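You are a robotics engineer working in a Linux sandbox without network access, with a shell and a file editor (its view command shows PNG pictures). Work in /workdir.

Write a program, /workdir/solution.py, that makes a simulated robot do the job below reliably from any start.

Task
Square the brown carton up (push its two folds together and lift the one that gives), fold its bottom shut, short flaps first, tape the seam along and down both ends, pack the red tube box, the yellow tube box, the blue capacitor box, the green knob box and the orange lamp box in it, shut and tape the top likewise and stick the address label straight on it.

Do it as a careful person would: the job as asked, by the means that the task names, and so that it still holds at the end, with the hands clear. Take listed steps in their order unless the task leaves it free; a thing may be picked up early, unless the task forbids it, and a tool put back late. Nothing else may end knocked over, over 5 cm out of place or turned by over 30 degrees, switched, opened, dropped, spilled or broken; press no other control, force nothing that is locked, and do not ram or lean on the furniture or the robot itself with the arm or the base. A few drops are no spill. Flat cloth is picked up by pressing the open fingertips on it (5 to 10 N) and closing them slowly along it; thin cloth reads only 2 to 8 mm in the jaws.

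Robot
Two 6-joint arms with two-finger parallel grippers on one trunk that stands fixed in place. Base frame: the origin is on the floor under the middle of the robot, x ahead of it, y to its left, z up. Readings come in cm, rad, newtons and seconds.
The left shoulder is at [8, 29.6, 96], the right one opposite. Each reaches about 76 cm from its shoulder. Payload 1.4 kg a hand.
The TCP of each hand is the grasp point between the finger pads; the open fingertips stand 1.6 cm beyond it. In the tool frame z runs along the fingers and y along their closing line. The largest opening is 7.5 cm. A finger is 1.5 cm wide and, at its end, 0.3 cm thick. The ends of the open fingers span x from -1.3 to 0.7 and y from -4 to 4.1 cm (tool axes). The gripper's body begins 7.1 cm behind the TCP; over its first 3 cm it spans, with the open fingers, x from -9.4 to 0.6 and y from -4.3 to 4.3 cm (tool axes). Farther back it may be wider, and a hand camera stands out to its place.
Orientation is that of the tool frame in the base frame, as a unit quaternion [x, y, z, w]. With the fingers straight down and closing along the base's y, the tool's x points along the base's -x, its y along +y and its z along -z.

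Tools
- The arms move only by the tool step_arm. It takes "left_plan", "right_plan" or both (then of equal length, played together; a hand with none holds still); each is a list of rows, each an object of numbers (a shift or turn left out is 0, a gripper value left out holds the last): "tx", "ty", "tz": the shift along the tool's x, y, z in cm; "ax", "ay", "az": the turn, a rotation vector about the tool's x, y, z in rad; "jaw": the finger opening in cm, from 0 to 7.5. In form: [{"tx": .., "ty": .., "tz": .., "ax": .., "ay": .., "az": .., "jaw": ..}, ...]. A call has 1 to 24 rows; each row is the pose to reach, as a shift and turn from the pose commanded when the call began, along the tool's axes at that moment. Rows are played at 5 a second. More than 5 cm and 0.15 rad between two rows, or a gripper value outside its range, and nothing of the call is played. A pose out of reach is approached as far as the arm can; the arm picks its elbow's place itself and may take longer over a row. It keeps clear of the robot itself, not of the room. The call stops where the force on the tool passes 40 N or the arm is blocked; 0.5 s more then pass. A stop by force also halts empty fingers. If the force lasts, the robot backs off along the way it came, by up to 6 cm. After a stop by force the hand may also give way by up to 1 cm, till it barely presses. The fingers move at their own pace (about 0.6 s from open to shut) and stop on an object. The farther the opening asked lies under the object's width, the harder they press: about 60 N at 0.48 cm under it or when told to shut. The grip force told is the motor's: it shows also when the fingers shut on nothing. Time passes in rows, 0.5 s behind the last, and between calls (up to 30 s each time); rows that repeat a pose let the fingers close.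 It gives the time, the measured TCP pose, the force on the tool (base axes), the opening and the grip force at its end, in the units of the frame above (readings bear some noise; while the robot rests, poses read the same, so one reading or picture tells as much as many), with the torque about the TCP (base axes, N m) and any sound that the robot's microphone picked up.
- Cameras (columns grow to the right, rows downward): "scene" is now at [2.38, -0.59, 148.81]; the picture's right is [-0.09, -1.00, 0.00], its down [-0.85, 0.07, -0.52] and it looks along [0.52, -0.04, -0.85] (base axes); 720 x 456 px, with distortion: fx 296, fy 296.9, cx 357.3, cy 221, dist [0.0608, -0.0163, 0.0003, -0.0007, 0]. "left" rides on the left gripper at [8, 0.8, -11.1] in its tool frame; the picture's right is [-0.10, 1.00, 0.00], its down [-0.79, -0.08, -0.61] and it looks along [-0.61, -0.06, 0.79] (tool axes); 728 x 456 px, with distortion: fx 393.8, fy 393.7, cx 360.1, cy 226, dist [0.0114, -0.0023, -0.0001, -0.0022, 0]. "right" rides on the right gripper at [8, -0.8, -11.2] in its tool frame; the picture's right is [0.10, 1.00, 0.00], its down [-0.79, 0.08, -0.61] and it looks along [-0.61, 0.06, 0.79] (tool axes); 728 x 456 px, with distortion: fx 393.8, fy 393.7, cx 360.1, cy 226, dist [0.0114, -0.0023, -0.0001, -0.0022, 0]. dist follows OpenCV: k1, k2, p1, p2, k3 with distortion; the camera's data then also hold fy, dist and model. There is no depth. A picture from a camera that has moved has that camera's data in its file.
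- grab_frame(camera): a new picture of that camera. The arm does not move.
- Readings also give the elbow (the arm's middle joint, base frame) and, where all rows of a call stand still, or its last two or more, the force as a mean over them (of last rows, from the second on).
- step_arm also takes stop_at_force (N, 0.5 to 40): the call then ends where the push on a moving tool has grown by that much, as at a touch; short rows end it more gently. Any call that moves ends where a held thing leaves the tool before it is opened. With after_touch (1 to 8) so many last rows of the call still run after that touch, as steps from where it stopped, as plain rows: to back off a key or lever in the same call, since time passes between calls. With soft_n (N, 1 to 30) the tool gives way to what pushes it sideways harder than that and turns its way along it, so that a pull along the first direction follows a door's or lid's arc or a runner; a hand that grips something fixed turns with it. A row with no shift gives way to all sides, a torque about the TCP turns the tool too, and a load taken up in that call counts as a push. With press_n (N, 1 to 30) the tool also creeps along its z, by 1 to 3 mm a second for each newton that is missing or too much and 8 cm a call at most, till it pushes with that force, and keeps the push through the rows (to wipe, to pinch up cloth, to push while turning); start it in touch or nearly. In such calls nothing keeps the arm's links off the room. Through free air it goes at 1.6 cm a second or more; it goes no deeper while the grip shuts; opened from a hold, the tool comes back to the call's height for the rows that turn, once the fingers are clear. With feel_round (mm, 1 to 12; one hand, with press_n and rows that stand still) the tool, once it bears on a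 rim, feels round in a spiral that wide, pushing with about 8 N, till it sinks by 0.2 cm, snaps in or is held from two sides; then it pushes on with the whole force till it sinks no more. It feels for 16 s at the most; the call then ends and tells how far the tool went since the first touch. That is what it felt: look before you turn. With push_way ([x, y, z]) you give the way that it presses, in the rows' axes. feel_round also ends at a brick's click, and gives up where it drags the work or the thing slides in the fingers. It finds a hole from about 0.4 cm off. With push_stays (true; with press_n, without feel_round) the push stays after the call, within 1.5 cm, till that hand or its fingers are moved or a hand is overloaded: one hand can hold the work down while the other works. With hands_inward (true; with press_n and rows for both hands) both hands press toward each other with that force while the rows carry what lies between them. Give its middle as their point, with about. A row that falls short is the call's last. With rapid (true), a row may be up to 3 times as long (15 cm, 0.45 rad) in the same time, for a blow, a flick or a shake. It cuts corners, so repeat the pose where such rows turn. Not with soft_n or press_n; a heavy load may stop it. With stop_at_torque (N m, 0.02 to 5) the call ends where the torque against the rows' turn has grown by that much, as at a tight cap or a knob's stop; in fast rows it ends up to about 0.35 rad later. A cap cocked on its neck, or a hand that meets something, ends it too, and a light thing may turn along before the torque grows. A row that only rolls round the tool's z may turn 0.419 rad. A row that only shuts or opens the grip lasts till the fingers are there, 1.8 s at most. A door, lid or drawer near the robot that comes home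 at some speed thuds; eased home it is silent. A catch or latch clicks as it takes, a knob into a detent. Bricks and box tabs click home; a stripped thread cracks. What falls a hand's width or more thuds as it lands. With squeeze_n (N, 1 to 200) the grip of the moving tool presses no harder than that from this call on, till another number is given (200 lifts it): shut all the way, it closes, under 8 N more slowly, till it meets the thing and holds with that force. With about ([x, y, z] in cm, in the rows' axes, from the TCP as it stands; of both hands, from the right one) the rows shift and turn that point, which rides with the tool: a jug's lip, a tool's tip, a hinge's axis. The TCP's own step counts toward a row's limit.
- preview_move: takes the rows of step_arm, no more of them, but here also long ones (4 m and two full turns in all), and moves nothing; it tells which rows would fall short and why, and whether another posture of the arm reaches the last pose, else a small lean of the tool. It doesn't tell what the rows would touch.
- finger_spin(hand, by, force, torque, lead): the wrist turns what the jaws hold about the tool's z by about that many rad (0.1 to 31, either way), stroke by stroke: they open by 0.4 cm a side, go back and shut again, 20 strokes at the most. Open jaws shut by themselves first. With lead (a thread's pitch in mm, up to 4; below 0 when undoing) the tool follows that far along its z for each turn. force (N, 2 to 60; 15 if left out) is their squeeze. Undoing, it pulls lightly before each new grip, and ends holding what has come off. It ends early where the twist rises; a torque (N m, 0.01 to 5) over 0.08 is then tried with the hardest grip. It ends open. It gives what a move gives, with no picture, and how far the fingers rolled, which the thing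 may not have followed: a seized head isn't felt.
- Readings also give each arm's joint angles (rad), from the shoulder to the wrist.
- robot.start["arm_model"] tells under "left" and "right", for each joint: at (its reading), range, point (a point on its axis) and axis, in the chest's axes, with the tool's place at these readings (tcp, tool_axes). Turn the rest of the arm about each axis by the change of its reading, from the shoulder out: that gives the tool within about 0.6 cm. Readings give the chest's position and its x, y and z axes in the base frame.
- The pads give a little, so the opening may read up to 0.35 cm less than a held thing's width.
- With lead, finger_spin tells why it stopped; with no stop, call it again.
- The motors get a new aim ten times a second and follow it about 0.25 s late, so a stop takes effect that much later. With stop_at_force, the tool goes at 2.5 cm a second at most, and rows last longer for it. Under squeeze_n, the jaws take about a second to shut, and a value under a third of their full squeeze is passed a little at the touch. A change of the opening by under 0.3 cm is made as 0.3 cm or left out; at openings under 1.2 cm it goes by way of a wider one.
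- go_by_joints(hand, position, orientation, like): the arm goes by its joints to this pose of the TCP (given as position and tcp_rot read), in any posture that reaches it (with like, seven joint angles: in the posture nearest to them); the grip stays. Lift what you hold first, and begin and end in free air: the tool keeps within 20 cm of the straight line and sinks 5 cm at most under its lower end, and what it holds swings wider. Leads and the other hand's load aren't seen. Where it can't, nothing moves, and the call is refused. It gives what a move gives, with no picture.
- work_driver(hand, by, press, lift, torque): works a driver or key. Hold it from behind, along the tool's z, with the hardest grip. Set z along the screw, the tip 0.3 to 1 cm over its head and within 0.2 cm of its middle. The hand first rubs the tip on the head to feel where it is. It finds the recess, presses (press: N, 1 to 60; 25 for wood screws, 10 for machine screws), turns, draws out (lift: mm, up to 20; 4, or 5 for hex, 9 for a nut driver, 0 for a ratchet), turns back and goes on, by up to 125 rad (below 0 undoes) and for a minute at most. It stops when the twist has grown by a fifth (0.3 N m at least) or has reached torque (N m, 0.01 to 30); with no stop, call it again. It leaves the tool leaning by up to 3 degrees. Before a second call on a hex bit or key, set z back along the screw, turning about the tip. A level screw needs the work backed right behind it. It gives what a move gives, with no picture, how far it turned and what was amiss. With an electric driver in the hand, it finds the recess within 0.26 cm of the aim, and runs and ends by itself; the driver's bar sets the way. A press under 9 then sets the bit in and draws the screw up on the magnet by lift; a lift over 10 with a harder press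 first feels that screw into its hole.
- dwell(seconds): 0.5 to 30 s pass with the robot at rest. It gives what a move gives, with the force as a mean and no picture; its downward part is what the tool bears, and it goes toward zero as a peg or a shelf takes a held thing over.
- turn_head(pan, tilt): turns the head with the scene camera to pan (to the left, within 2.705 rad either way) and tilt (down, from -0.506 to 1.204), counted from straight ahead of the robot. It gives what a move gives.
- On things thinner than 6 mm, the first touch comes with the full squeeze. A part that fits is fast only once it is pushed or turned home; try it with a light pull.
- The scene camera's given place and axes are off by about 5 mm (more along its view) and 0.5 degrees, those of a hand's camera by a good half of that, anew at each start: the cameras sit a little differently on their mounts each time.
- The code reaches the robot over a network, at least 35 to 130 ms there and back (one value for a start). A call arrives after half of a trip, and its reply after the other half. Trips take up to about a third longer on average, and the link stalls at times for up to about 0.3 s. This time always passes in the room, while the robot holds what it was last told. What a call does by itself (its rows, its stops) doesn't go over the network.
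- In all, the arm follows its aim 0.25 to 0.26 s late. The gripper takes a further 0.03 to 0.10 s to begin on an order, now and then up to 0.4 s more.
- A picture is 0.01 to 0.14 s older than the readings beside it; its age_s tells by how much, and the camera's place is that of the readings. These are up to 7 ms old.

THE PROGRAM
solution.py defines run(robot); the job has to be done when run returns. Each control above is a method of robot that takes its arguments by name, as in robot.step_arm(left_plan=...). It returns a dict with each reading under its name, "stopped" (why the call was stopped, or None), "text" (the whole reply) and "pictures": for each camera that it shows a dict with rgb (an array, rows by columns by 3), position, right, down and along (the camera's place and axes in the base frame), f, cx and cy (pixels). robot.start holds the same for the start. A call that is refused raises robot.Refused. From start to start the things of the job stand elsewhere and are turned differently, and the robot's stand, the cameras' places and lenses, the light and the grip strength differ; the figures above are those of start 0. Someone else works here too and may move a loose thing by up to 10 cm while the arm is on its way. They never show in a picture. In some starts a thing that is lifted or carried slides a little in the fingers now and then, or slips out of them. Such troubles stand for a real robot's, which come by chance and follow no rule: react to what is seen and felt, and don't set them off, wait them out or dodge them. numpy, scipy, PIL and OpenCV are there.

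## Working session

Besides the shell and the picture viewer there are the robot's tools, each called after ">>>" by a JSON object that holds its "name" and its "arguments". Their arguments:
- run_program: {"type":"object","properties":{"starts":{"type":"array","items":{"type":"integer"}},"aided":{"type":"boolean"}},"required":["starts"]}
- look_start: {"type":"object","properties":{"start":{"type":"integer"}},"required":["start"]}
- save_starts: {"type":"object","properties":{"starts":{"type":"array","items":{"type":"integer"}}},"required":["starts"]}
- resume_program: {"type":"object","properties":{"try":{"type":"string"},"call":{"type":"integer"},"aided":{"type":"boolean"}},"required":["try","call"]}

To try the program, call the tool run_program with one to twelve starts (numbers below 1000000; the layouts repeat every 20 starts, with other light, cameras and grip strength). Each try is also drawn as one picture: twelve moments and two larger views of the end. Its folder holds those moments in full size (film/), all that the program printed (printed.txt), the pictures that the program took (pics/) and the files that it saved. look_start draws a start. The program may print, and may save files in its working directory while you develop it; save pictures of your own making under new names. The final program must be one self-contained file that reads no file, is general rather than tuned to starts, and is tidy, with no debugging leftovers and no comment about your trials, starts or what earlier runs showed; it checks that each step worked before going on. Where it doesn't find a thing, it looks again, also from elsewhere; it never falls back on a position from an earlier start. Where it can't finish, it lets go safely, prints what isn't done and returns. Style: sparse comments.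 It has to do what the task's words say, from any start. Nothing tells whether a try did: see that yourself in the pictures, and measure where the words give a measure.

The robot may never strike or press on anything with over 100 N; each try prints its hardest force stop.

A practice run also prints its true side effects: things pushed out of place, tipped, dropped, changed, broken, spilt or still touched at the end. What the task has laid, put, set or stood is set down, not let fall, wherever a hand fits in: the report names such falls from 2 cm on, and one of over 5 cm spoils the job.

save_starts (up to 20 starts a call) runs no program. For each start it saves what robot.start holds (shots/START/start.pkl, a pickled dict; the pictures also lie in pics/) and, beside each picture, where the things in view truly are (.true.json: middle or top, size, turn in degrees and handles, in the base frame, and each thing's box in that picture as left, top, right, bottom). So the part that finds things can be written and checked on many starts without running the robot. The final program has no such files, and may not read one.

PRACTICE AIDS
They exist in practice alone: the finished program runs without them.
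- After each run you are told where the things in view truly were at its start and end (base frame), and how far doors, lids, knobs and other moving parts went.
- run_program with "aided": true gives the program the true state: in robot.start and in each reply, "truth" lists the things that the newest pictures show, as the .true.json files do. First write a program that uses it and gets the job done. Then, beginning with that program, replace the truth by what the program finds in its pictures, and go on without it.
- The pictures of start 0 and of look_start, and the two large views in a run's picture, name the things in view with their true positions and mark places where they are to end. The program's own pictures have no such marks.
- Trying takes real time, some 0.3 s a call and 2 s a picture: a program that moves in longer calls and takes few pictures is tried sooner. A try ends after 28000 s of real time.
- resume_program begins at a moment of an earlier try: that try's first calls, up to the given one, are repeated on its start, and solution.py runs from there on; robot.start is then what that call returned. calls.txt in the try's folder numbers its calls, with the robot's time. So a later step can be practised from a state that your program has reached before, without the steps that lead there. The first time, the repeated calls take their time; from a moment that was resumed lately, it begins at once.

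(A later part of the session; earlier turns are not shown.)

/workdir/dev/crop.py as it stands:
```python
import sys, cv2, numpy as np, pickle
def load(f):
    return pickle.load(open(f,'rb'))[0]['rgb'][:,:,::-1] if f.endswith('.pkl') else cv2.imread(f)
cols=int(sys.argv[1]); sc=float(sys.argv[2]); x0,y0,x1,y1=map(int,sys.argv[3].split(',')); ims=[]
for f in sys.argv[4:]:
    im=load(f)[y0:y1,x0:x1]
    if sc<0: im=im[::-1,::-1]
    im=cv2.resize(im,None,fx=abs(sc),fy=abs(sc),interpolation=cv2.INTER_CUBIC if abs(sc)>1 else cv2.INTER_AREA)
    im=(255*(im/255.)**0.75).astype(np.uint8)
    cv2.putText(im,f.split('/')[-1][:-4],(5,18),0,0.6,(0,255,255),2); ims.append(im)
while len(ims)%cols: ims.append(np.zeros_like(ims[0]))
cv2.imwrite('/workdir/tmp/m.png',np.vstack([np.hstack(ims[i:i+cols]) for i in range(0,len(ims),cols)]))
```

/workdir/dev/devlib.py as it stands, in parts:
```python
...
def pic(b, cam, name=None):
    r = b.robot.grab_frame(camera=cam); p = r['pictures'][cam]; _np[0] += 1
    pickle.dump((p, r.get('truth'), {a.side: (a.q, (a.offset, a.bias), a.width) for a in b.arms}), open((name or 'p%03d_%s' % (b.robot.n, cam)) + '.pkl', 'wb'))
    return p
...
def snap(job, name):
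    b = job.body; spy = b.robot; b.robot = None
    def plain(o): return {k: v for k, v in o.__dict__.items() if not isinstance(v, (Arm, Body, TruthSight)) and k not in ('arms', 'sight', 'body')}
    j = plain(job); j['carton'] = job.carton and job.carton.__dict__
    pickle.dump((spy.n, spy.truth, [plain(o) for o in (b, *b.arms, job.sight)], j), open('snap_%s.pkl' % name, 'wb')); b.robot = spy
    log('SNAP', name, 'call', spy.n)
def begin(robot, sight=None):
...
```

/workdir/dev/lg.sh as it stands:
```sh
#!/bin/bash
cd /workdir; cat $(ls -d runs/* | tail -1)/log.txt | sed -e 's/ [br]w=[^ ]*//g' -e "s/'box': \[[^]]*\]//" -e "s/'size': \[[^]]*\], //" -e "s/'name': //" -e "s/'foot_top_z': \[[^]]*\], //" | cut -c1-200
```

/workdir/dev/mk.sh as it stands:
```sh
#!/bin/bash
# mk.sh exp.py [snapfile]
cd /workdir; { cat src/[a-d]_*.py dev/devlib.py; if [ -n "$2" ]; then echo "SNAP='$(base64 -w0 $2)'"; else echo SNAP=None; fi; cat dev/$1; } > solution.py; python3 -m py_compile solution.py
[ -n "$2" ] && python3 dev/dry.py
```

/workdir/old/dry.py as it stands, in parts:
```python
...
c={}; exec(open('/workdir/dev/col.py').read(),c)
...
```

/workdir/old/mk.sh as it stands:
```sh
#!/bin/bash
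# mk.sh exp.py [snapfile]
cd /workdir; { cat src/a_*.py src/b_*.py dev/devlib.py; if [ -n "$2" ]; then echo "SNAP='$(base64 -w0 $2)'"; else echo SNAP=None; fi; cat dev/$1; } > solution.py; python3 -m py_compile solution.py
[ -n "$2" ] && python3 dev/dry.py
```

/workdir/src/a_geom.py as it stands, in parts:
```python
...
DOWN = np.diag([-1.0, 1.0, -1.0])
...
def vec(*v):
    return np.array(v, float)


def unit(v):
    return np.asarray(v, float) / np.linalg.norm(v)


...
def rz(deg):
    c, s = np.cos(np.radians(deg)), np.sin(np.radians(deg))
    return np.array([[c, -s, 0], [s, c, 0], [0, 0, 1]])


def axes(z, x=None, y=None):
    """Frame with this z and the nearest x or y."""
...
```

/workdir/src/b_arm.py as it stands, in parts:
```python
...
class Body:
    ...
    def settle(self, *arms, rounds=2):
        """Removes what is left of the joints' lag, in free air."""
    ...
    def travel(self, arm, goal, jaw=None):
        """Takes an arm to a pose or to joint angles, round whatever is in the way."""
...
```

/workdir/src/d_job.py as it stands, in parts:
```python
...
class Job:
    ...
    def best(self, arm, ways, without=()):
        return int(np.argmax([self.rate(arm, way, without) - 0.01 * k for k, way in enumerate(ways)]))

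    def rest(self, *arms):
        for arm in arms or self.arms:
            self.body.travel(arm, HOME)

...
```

View /workdir/tmp/m.png

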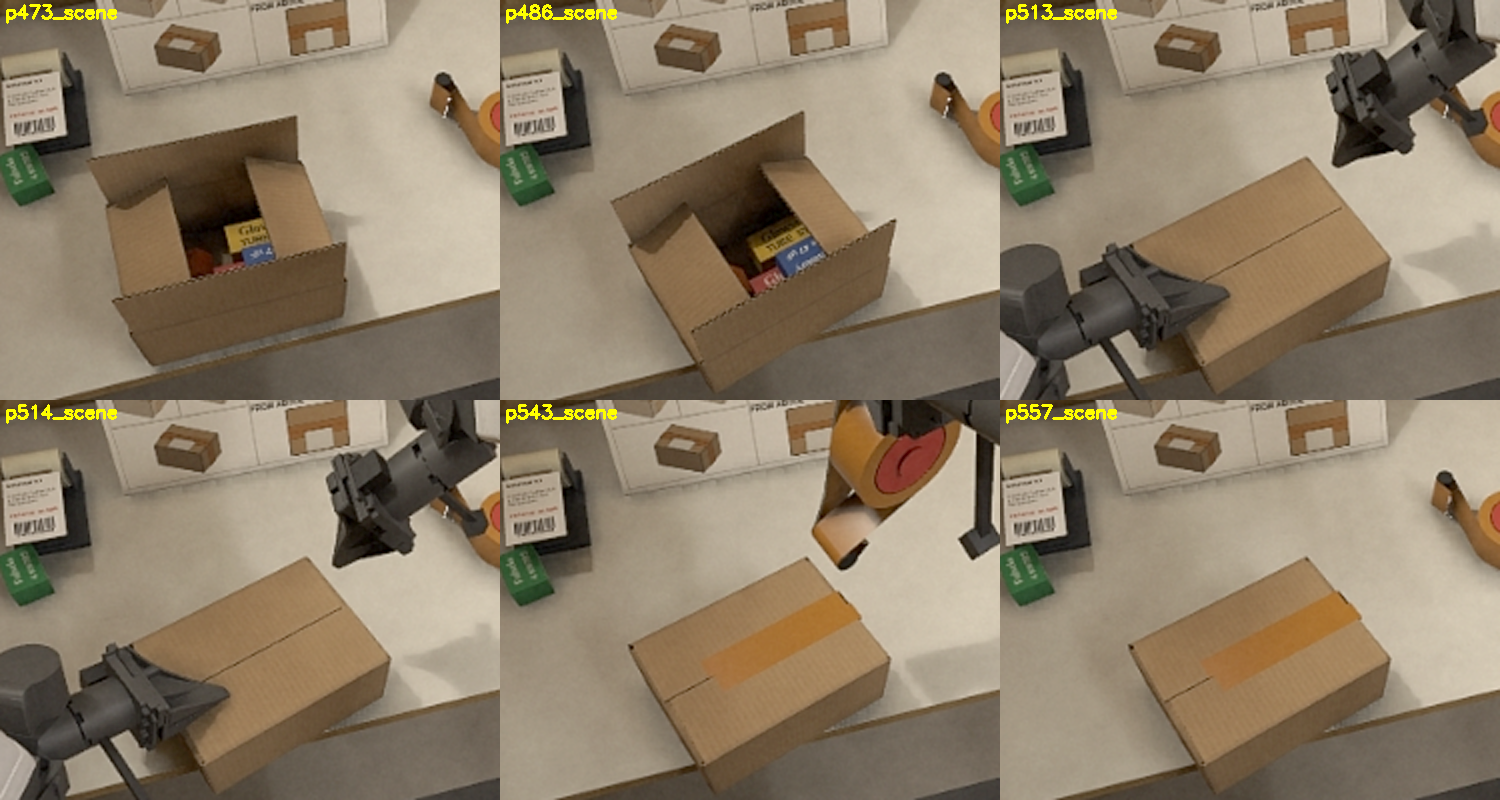

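```bash
cd /workdir; cat > dev/e42.py <<'EOF'
def view(job, arm, at, z, name, d=12):
    b = job.body; z = unit(z)
    ways = [[(at - d * z, axes(z, x=rz(a) @ X + k * Z))] for k in (5, 0, -5) for a in range(0, 360, 30)]
    P, R = ways[job.best(arm, ways)][0]
    b.travel(arm, (P, R), jaw=7); b.settle(arm); pic(b, arm.side, name)
def run(robot):
    job, b, L, R = begin(robot); c = job.carton
    view(job, R, c.at(vec(0, -12.2, -4), DOWN)[0], rz(c.yaw) @ vec(0.2, 1, -0.6), 'end'); job.rest(R)
    at = vec(66, 20.8, 81.5)
    view(job, L, at, vec(1, -0.1, -1.2), 'f1', 11)
    view(job, L, at, vec(1, -0.1, -0.3), 'f2', 11)
    view(job, L, at + vec(3, 0, -2), vec(0.8, -0.6, -0.4), 'f3', 13)
    job.rest(L)
    view(job, R, at + vec(3, 0, -2), vec(0.5, 1, -0.3), 'f4', 14)
    job.rest(R); snap(job, 'x')
EOF
bash dev/mk.sh e42.py runs/055_start10/snap_ttaped.pkl
```

```text
rows 275 0 s
```

>>> {"name": "resume_program", "arguments": {"try": "055_start10", "call": 557, "aided": true}}

```text
start 10: the program ran to its end; ended at 1244 s after 33 calls; force stops 0; side effects: none; picture: runs/056_start10/film.png
truly, at the start (base frame, cm): brown carton middle [49.0, -0.7, 74.2], turned -90.0 degrees; red tube box middle [36.5, 17.1, 76.0], turned -71.0 degrees; brown carton inside top [44.5, -0.7, 82.8], turned -90.0 degrees; yellow tube box middle [49.8, 18.7, 76.0], turned -156.0 degrees; blue capacitor box middle [56.7, 34.2, 75.5], turned 75.0 degrees; green knob box middle [59.4, 24.4, 75.6], turned -100.0 degrees; orange lamp box middle [38.5, -36.7, 75.5], turned -170.0 degrees; address label middle [68.5, 20.8, 81.5], turned -90.0 degrees; brown carton back bottom flap middle [39.6, -17.7, 75.2], turned to 0.0 degrees (shut 90.0, open 0.0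); brown carton front bottom flap middle [39.6, -0.7, 74.2], turned to 0.0 degrees (shut 90.0, open 0.0); brown carton left bottom flap middle [40.0, 2.8, 74.9], turned to 0.0 degrees (shut 90.0, open 0.0); brown carton back wall middle [49.0, -17.7, 75.2], turned to 178.0 degrees (shut 90.0, open 0.0); brown carton left wall middle [49.0, 2.8, 74.9], turned to 2.0 degrees (shut 90.0, open 0.0); brown carton back top flap middle [58.4, -17.7, 75.2], turned to 0.0 degrees (shut 90.0, open 0.0); brown carton left top flap middle [58.0, 2.8, 74.9], turned to 0.0 degrees (shut 90.0, open 0.0); brown carton front top flap middle [58.4, -0.7, 74.2], turned to 0.0 degrees (shut 90.0, open 0.0)
truly, at the end (base frame, cm): brown carton middle [28.8, -6.3, 79.2], turned 108.0 degrees; green knob box middle [62.4, 24.5, 75.6], turned -75.0 degrees; address label middle [68.5, 20.8, 81.5], turned -90.0 degrees; red tape gun middle [50.7, -47.7, 76.9], turned 67.0 degrees; brown carton left wall middle [40.8, -14.9, 79.2], turned to 88.0 degrees (shut 90.0, open 0.0); brown carton left top flap middle [39.3, -10.8, 83.9], turned to 90.0 degrees (shut 90.0, open 0.0); brown carton front top flap middle [32.9, -4.9, 84.3], turned to 90.3 degrees (shut 90.0, open 0.0); brown carton right wall middle [33.2, 8.3, 79.2], turned to 88.0 degrees (shut 90.0, open 0.0); brown carton right top flap middle [34.6, 4.2, 83.9], turned to 90.0 degrees (shut 90.0, open 0.0); brown carton back top flap middle [41.0, -1.7, 84.3], turned to 90.2 degrees (shut 90.0, open 0.0)
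truly, parts that move: brown carton back bottom flap turns from 90 (shut) to 0 (open) degrees: 0 at the start, 0 to 90.3 on the way, 90 at the end; brown carton front bottom flap turns from 90 (shut) to 0 (open) degrees: 0 at the start, 0 to 90.2 on the way, 90 at the end; brown carton left bottom flap turns from 90 (shut) to 0 (open) degrees: 0 at the start, 0 to 90 on the way, 89.7 at the end; brown carton back wall turns from 90 (shut) to 0 (open) degrees: 178 at the start, 91.9 to 178 on the way, 92 at the end; brown carton left wall turns from 90 (shut) to 0 (open) degrees: 2 at the start, 2 to 88.1 on the way, 88 at the end; brown carton back top flap turns from 90 (shut) to 0 (open) degrees: 0 at the start, -0.9 to 90.3 on the way, 90.2 at the end; brown carton left top flap turns from 90 (shut) to 0 (open) degrees: 0 at the start, 0 to 104.1 on the way, 90 at the end; brown carton front top flap turns from 90 (shut) to 0 (open) degrees: 0 at the start, 0 to 90.3 on the way, 90.3 at the end
```

```bash
cd /workdir; bash dev/lg.sh; D=$(ls -d runs/* | tail -1); python3 dev/crop.py 2 1 0,0,728,456 $D/end.pkl $D/f[1-4].pkl
```

```text
SNAP x call 590
```

View /workdir/tmp/m.png

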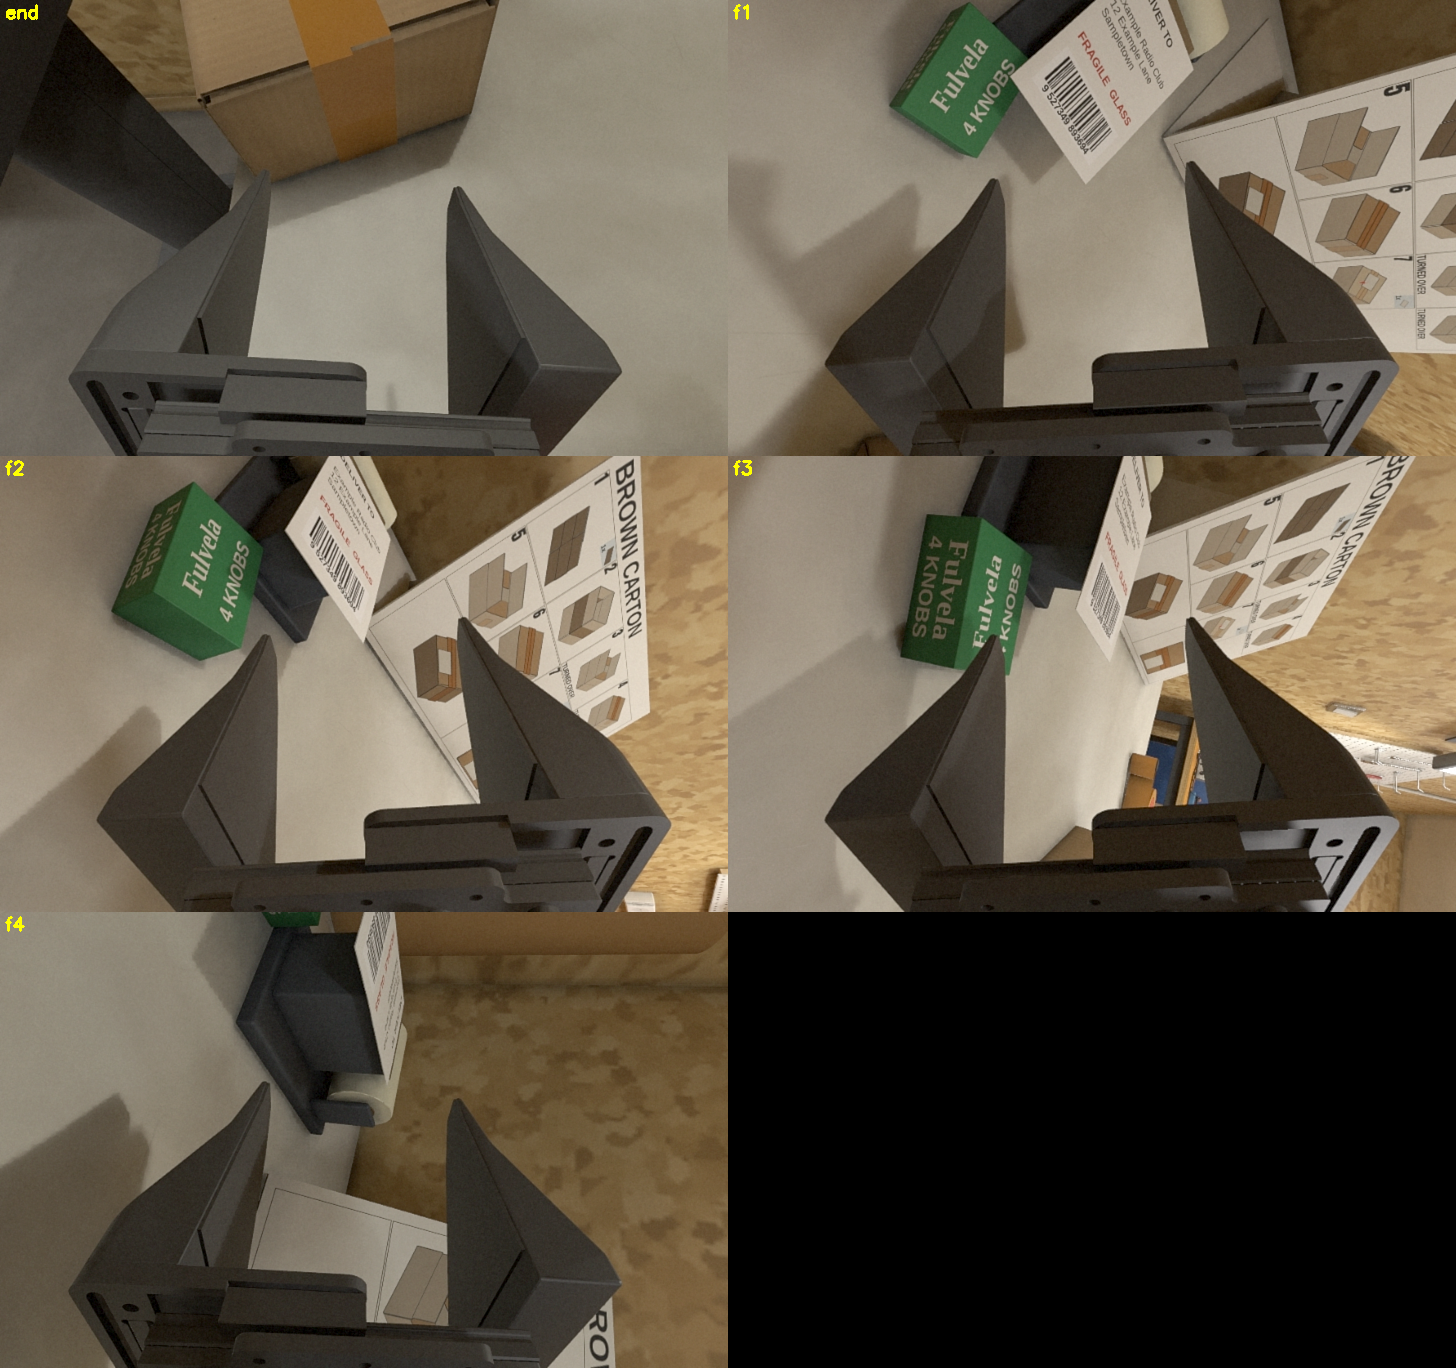

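```bash
cd /workdir; ls; ls src dev; wc -l src/*.py; cat src/a_geom.py src/b_arm.py
```

```text
__pycache__
dev
old
pics
runs
shots
solution.py
src
start0
tmp
dev:
cal.pkl
chk.py
col.py
crop.py
devlib.py
dry.py
e1.py
e10.py
e11.py
e12.py
e13.py
e14.py
e15.py
e16.py
e17.py
e18.py
e19.py
e2.py
e20.py
e21.py
e22.py
e23.py
e24.py
e25.py
e26.py
e27.py
e28.py
e29.py
e3.py
e30.py
e31.py
e32.py
e33.py
e34.py
e35.py
e36.py
e37.py
e38.py
e39.py
e4.py
e40.py
e41.py
e42.py
e5.py
e6.py
e7.py
e8.py
e9.py
env.py
explib.py
fit1.py
fit2.py
fit3.py
gunlib.py
kin.py
lg.sh
mk.sh
model.py
mont.py
scan.py
tr.py
vis.py

src:
a_geom.py
b_arm.py
d_job.py
  100 src/a_geom.py
  287 src/b_arm.py
  403 src/d_job.py
  790 total
import cv2
import numpy as np
from scipy.ndimage import map_coordinates
from scipy.optimize import least_squares
from scipy.spatial.transform import Rotation

X, Y, Z = np.eye(3)
DOWN = np.diag([-1.0, 1.0, -1.0])
TIP = 1.6
TABLE = 74.0


class Failed(Exception):
    pass


def vec(*v):
    return np.array(v, float)


def unit(v):
    return np.asarray(v, float) / np.linalg.norm(v)


def turn(v):
    return Rotation.from_rotvec(v).as_matrix()


def rotvec(R):
    return Rotation.from_matrix(R).as_rotvec()


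def rx(deg):
    c, s = np.cos(np.radians(deg)), np.sin(np.radians(deg))
    return np.array([[1, 0, 0], [0, c, -s], [0, s, c]])


def ry(deg):
    c, s = np.cos(np.radians(deg)), np.sin(np.radians(deg))
    return np.array([[c, 0, s], [0, 1, 0], [-s, 0, c]])


def rz(deg):
    c, s = np.cos(np.radians(deg)), np.sin(np.radians(deg))
    return np.array([[c, -s, 0], [s, c, 0], [0, 0, 1]])


def axes(z, x=None, y=None):
    """Frame with this z and the nearest x or y."""
    z = unit(z)
    if x is not None:
        y = unit(np.cross(z, x))
    x = unit(np.cross(y, z))
    return np.column_stack([x, np.cross(z, x), z])


def wrap(deg, period=360):
    return (deg + period / 2) % period - period / 2


def tip(point, R):
    """Tool pose that puts the fingertips at a point."""
    return np.asarray(point, float) - TIP * R[:, 2], R


def compose(a, b):
    return a[0] + a[1] @ b[0], a[1] @ b[1]


def inverse(pose):
    return -pose[1].T @ pose[0], pose[1].T


def raised(pose, cm):
    return pose[0] + cm * Z, pose[1]


def blend(a, b, share):
    return a[0] + (b[0] - a[0]) * share, turn(rotvec(b[1] @ a[1].T) * share) @ a[1]


def heading(R):
    return np.degrees(np.arctan2(R[1, 0], R[0, 0]))


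def block(x, y, yaw, half_x, half_y, height=0):
    """An upright block on the table: centre, axes and half sizes."""
    return vec(x, y, TABLE + height / 2), rz(yaw), vec(half_x, half_y, height / 2)


def apart(a, b):
    """Gap between two blocks, seen from above."""
    (P, R, h), (Q, S, k) = a, b
    ways = np.vstack([unit(v * vec(1, 1, 0)) for v in (R[:, 0], R[:, 1], S[:, 0], S[:, 1])])
    return (np.abs(ways @ (P - Q)) - np.abs(ways @ R) @ h - np.abs(ways @ S) @ k).max()


def steps(a, b, n):
    """n values from a (left out) to b."""
    return list(np.linspace(a, b, n + 1)[1:])


# ---------------------------------------------------------------- arms

UPPER, FORE, BEND, WRIST = 26.4, 25.225, 0.2404, 7.38
HAND = vec(4.4, 0, 16.68)
LIMITS = np.array([[-2.58, 3.01], [-1.53, 2.05], [0.45, 3.05], [-1.535, 1.535], [0.04, 3.10], [-2.059, 2.059]])
SPARE = 0.035
FRICTION = np.radians([0.38, 1.35, 1.0, 1.15, 1.25, 1.15])
DROOP = np.radians([0, -0.15, -0.2, 0, 0, 0])
STIFFNESS = vec(80, 80, 80, 10, 10, 10)
FINGER = np.array([[-0.3, 0.2, 0.9, 0.8], [-1.3, 0.4, -1.3, 1.6], [-1.5, 0.6, -4, 1.9], [-4.8, 0.6, -4.5, 1.9]])
PALM = np.array([[x, y, -8, 2.4] for x in (-1.4, -7.4) for y in (-2.4, 2.4)] + [[-4.4, 0, -12, 3.3], [-4.4, 0, -15, 3.3]]
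                + [[9, 0, -12.3, 2.3], [5, 0, -13, 1.4], [1.5, 0, -13, 1.4]])
HOME = vec(-0.35, 0.0, 1.75, 1.2, 1.57, -0.35)


class Arm:
    """Joint angles are as read; poses are true ones, that is, corrected by offset and bias."""

    def __init__(self, side):
        self.side = side
        self.sign = -1 if side == 'left' else 1
        self.base = vec(6, -30 * self.sign, 96)
        self.offset, self.bias = np.zeros(6), np.zeros(3)
        self.trim = np.zeros(6)
        self.way = np.zeros(6)
        self.load = self.weight = None
        self.held = np.zeros((0, 4))

    def chain(self, q):
        s, d = self.sign, np.degrees(q)
        R1 = rz(s * d[0])
        shoulder = self.base + 2 * R1[:, 0]
        elbow = shoulder + UPPER * R1 @ ry(d[1])[:, 2]
        pitch = elbow + FORE * R1 @ ry(d[1] + d[2] - np.degrees(BEND))[:, 2]
        R4 = R1 @ ry(d[1] + d[2] + d[3])
        wrist = pitch + WRIST * R4[:, 2]
        R = R4 @ rx(s * (d[4] - 90)) @ rz(s * d[5])
        points = np.array([self.base, shoulder, elbow, pitch, wrist, wrist])
        spins = np.array([s * Z, R1[:, 1], R1[:, 1], R1[:, 1], s * R4[:, 0], s * R[:, 2]])
        return wrist + R @ HAND, R, points, spins

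    def pose(self, q=None):
        P, R = self.chain((self.q if q is None else q) + self.offset)[:2]
        return P + self.bias, R

    def solve(self, P, R):
        """Joints for a pose and their least distance from a limit (negative: out of reach)."""
        s = self.sign
        w = P - R @ HAND - self.base - self.bias
        yaw = np.arctan2(w[1], w[0])
        M = rz(-np.degrees(yaw)) @ R
        lean = np.arctan2(M[0, 2], M[2, 2])
        r, h = np.hypot(w[0], w[1]) - 2 - WRIST * np.sin(lean), w[2] - WRIST * np.cos(lean)
        c = (r * r + h * h - UPPER ** 2 - FORE ** 2) / (2 * UPPER * FORE)
        bend = np.arccos(np.clip(c, -1, 1))
        q2 = np.arctan2(r, h) - np.arctan2(FORE * np.sin(bend), UPPER + FORE * np.cos(bend))
        q4 = wrap(lean - q2 - bend - BEND, 2 * np.pi)
        q = vec(s * yaw, q2, bend + BEND, q4, np.pi / 2 - s * np.arcsin(np.clip(M[1, 2], -1, 1)),
                s * np.arctan2(M[1, 0], M[1, 1])) - self.offset
        return q, min((q - LIMITS[:, 0]).min(), (LIMITS[:, 1] - q).min()) - max(0, c - 1)

    def joints(self, P, R):
        """Joints for a pose; at a limit the fingertips keep their place and the hand leans a little."""
        q, room = self.solve(P, R)
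        if room > SPARE:
            return q

        def miss(q):
            P1, R1 = self.pose(q)
            return np.r_[P1 - P + TIP * (R1 - R)[:, 2], 3 * rotvec(R1 @ R.T)]
        low, high = LIMITS[:, 0] + SPARE, LIMITS[:, 1] - SPARE
        fit = least_squares(miss, np.clip(q, low + 1e-6, high - 1e-6), bounds=(low, high), ftol=1e-4)
        if np.linalg.norm(fit.fun) > 0.6:
            raise Failed(f'the {self.side} hand cannot reach {np.round(P)}')
        return fit.x

    def balls(self, q):
        """Centres and radii of balls that cover the arm and what it holds."""
        P, R, (_, _, elbow, pitch, wrist, _), spins = self.chain(q + self.offset)
        fingers = [FINGER * vec(1, s, 1, 1) + vec(0, s * self.width / 2, 0, 0) for s in (-1, 1)]
        hand = np.vstack(fingers + [PALM, self.held])
        knee = pitch + turn(BEND * spins[2]) @ (elbow - pitch)
        motor = -self.sign * spins[4]
        links = np.vstack([elbow, np.linspace(knee, pitch, 6), (pitch + wrist) / 2 + 3 * motor, np.linspace(wrist, wrist + 6 * motor, 3)])
        return np.vstack([P + hand[:, :3] @ R.T, links]) + self.bias, np.r_[hand[:, 3], [4.5] * 7, [3.6] * 4]

    def hand(self, swing, lean, roll=0):
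        """Leans the fingers forward, swings them inward and rolls them, mirrored for the two arms."""
        return rz(self.sign * swing) @ ry(-lean) @ rz(self.sign * roll) @ DOWN

    def yielding(self, q, force, point):
        """How far the joints give while the tool exerts a force at a point of its own frame."""
        P, R, points, spins = self.chain(q + self.offset)
        return (np.cross(P + R @ point - points, force) * spins).sum(1) / 100 / STIFFNESS

    def command(self, q):
        """Motor aim that brings the joints to q against friction and load."""
        step = q - self.goal
        self.way = np.where(np.abs(step) > 5e-4, np.sign(step), self.way)
        self.goal = q
        aim = q + FRICTION * self.way + DROOP + self.trim
        for load in (self.load, self.weight):
            if load is not None:
                aim = aim + self.yielding(q, *load)
        return np.clip(aim, LIMITS[:, 0] - vec(0, 0, 0.1, 0, 0, 0), LIMITS[:, 1])

    def read(self, reply):
        k = self.side + '_'
        self.q = np.delete(reply[k + 'joint angles'], 2)
        self.force = np.array(reply[k + 'contact_force'])
        self.width = reply[k + 'grip_width']

    def rest(self):
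        self.aim, self.goal = self.q.copy(), self.q.copy()
        self.way, self.trim = np.zeros(6), np.zeros(6)

    @property
    def target(self):
        return self.pose(self.goal)

    @property
    def tip(self):
        P, R = self.pose()
        return P + TIP * R[:, 2]


class Body:
    def __init__(self, robot):
        self.robot = robot
        self.left, self.right = self.arms = Arm('left'), Arm('right')
        self.room = {'platform': (vec(0, 0, 80), np.eye(3), vec(17, 44, 8)),
                     'mast': (vec(-3, 0, 125), np.eye(3), vec(4, 4, 40)),
                     'table': (vec(60, 0, TABLE - 10), np.eye(3), vec(50, 70, 10))}
        self.heard = ''
        self.note(robot.start)
        for arm in self.arms:
            arm.rest()

    def note(self, reply):
        for arm in self.arms:
            arm.read(reply)
        self.heard += ''.join(line for line in reply['text'].splitlines() if line.startswith('heard'))
        return reply

    def drive(self, aims, jaws=None, **options):
        """Plays lists of motor aims."""
        n = max(map(len, aims.values()))
        rows = {arm: [arm.aim] for arm in aims}
        for k in range(n):
            ends = {arm: (rows[arm][-1], a[min(k, len(a) - 1)]) for arm, a in aims.items()}
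            parts = 1
            for arm, (a, b) in ends.items():
                (P0, R0), (P1, R1) = arm.chain(a)[:2], arm.chain(b)[:2]
                parts = max(parts, int(np.linalg.norm(P1 - P0) / 4.7) + 1,
                            int(np.linalg.norm(rotvec(R0.T @ R1)) / 0.143) + 1)
            for arm, (a, b) in ends.items():
                rows[arm] += steps(a, b, parts)
        for first in range(1, len(next(iter(rows.values()))), 24):
            plans = {}
            for arm, qs in rows.items():
                start = inverse(arm.chain(arm.aim)[:2])
                plan = plans[arm.side + '_plan'] = []
                for q in qs[first:first + 24]:
                    P, R = compose(start, arm.chain(q)[:2])
                    plan.append(dict(zip(('tx', 'ty', 'tz', 'ax', 'ay', 'az'), np.r_[P, rotvec(R)].tolist())))
                    if jaws and arm in jaws:
                        plan[-1]['jaw'] = float(jaws[arm])
                    arm.aim = q
            stopped = self.note(self.robot.step_arm(**plans, **options))['stopped']
            if stopped:
                for arm in self.arms:
                    arm.rest()
                raise Failed(stopped)

    def track(self, frames, jaws=None, at=vec(0, 0, TIP), **options):
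        """Plays one frame a row; a frame gives for each arm a pose and the force to exert at a tool point."""
        joints = [{arm: arm.joints(*pose) for arm, (pose, _) in frame.items()} for frame in frames]
        aims = {arm: [] for arm in frames[0]}
        for frame, qs in zip(frames, joints):
            for arm, (_, force) in frame.items():
                arm.load = None if force is None else (force, at)
                aims[arm].append(arm.command(qs[arm]))
        self.drive(aims, jaws, **options)

    def glide(self, goals, speed=2.0, jaws=None, **options):
        """Straight lines to poses, at about speed cm a row and without any force."""
        starts = {arm: arm.target for arm in goals}
        n = 1 + int(max(max(np.linalg.norm(goals[arm][0] - P) / speed,
                            np.linalg.norm(rotvec(goals[arm][1] @ R.T)) / min(0.12, 0.06 * speed))
                        for arm, (P, R) in starts.items()))
        self.track([{arm: (blend(starts[arm], goals[arm], s), None) for arm in goals} for s in steps(0, 1, n)],
                   jaws, **options)

    def move(self, arm, *poses, **options):
        for pose in poses:
            self.glide({arm: pose}, **options)

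    def shift(self, arm, by, **options):
        P, R = arm.target
        self.glide({arm: (P + by, R)}, **options)

    def press(self, forces, rows=5, at=vec(0, 0, TIP)):
        """Changes the forces that the hands exert where they stand."""
        old = {arm: arm.load[0] if arm.load else np.zeros(3) for arm in forces}
        self.track([{arm: (arm.target, old[arm] + (force - old[arm]) * s) for arm, force in forces.items()}
                    for s in steps(0, 1, rows)], at=at)

    def settle(self, *arms, rounds=2):
        """Removes what is left of the joints' lag, in free air."""
        for _ in range(rounds):
            aims = {}
            for arm in arms:
                miss = arm.goal - arm.q
                off = np.abs(miss) > np.radians([0.08, 0.12, 0.12, 0.25, 0.3, 0.6])
                if off.any():
                    arm.trim = arm.trim + miss * off * np.where(miss * arm.way < 0, 0.5, 1)
                    arm.way = np.where(off, np.sign(miss), arm.way)
                    aims[arm] = [arm.command(arm.goal)]
            if aims:
                self.drive(aims)

    def jaws(self, openings, **options):
        self.drive({arm: [arm.aim] for arm in openings}, openings, **options)

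    def wait(self, seconds):
        self.note(self.robot.dwell(seconds=seconds))

    def gauge(self, arm, without=()):
        """A function that tells how far the arm is from everything else at given joints."""
        centres, frames, halves = map(np.array, zip(*(v for k, v in self.room.items() if k not in without)))
        other = self.left if arm is self.right else self.right
        others, sizes = other.balls(other.goal)

        def clearance(q):
            points, radii = arm.balls(q)
            d = np.abs((points - centres[:, None]) @ frames) - halves[:, None]
            to_blocks = np.linalg.norm(np.maximum(d, 0), axis=2) + np.minimum(d.max(2), 0)
            to_other = np.linalg.norm(points - others[:, None], axis=2) - sizes[:, None]
            return (np.vstack([to_blocks, to_other]) - radii).min()
        return clearance

    def route(self, arm, goal):
        """Joint angles along a clear way to the goal."""
        clearance, start = self.gauge(arm), arm.goal
        first, last = clearance(start), clearance(goal)

        def line(a, b):
            return steps(a, b, int(np.abs(b - a) @ vec(12, 11, 9, 7, 6, 5)) + 1)

        def clear(q):
            return clearance(q) > min(3, first - 0.3 + 4 * np.abs(q - start).sum(), last - 0.3 + 4 * np.abs(q - goal).sum())

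        rng = np.random.default_rng(0)
        for spread in (0, 0.15, 0.3, 0.3, 0.5, 0.5, 0.8, 0.8):
            ways = []
            for k in range(150 if spread else 1):
                vias = np.array([start, goal] if k % 2 else [(start + goal) / 2])
                vias = np.clip(vias + spread * rng.normal(size=vias.shape) * vec(0.6, 0.7, 0.8, 1, 1, 1),
                               LIMITS[:, 0] + 0.12, LIMITS[:, 1] - 0.12)
                stops = [start, *vias, goal]
                if all(map(clear, vias)):
                    ways.append([q for a, b in zip(stops, stops[1:]) for q in line(a, b)])
            for way in sorted(ways, key=len):
                if all(map(clear, way[1::3] + way[2::3] + way[::3])):
                    return way
        raise Failed(f'no clear way for the {arm.side} arm')

    def travel(self, arm, goal, jaw=None):
        """Takes an arm to a pose or to joint angles, round whatever is in the way."""
        goal = arm.joints(*goal) if isinstance(goal, tuple) else goal
        arm.trim, arm.load = np.zeros(6), None
        if jaw is not None and jaw < arm.width - 0.3:
            self.jaws({arm: jaw})
        if np.abs(goal - arm.goal).max() > 1e-3:
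            self.drive({arm: [arm.command(q) for q in self.route(arm, goal)]})
        if jaw is not None and jaw > arm.width + 0.3:
            self.jaws({arm: jaw})

    def jump(self, arm, q):
        """Goes by joints, which also fixes the commanded pose absolutely."""
        P, R = arm.chain(q)[:2]
        self.note(self.robot.go_by_joints(hand=arm.side, position=P.tolist(), like=np.insert(q, 2, 0).tolist(),
                                          orientation=Rotation.from_matrix(R).as_quat().tolist()))
        arm.rest()
        arm.aim = q.copy()
```

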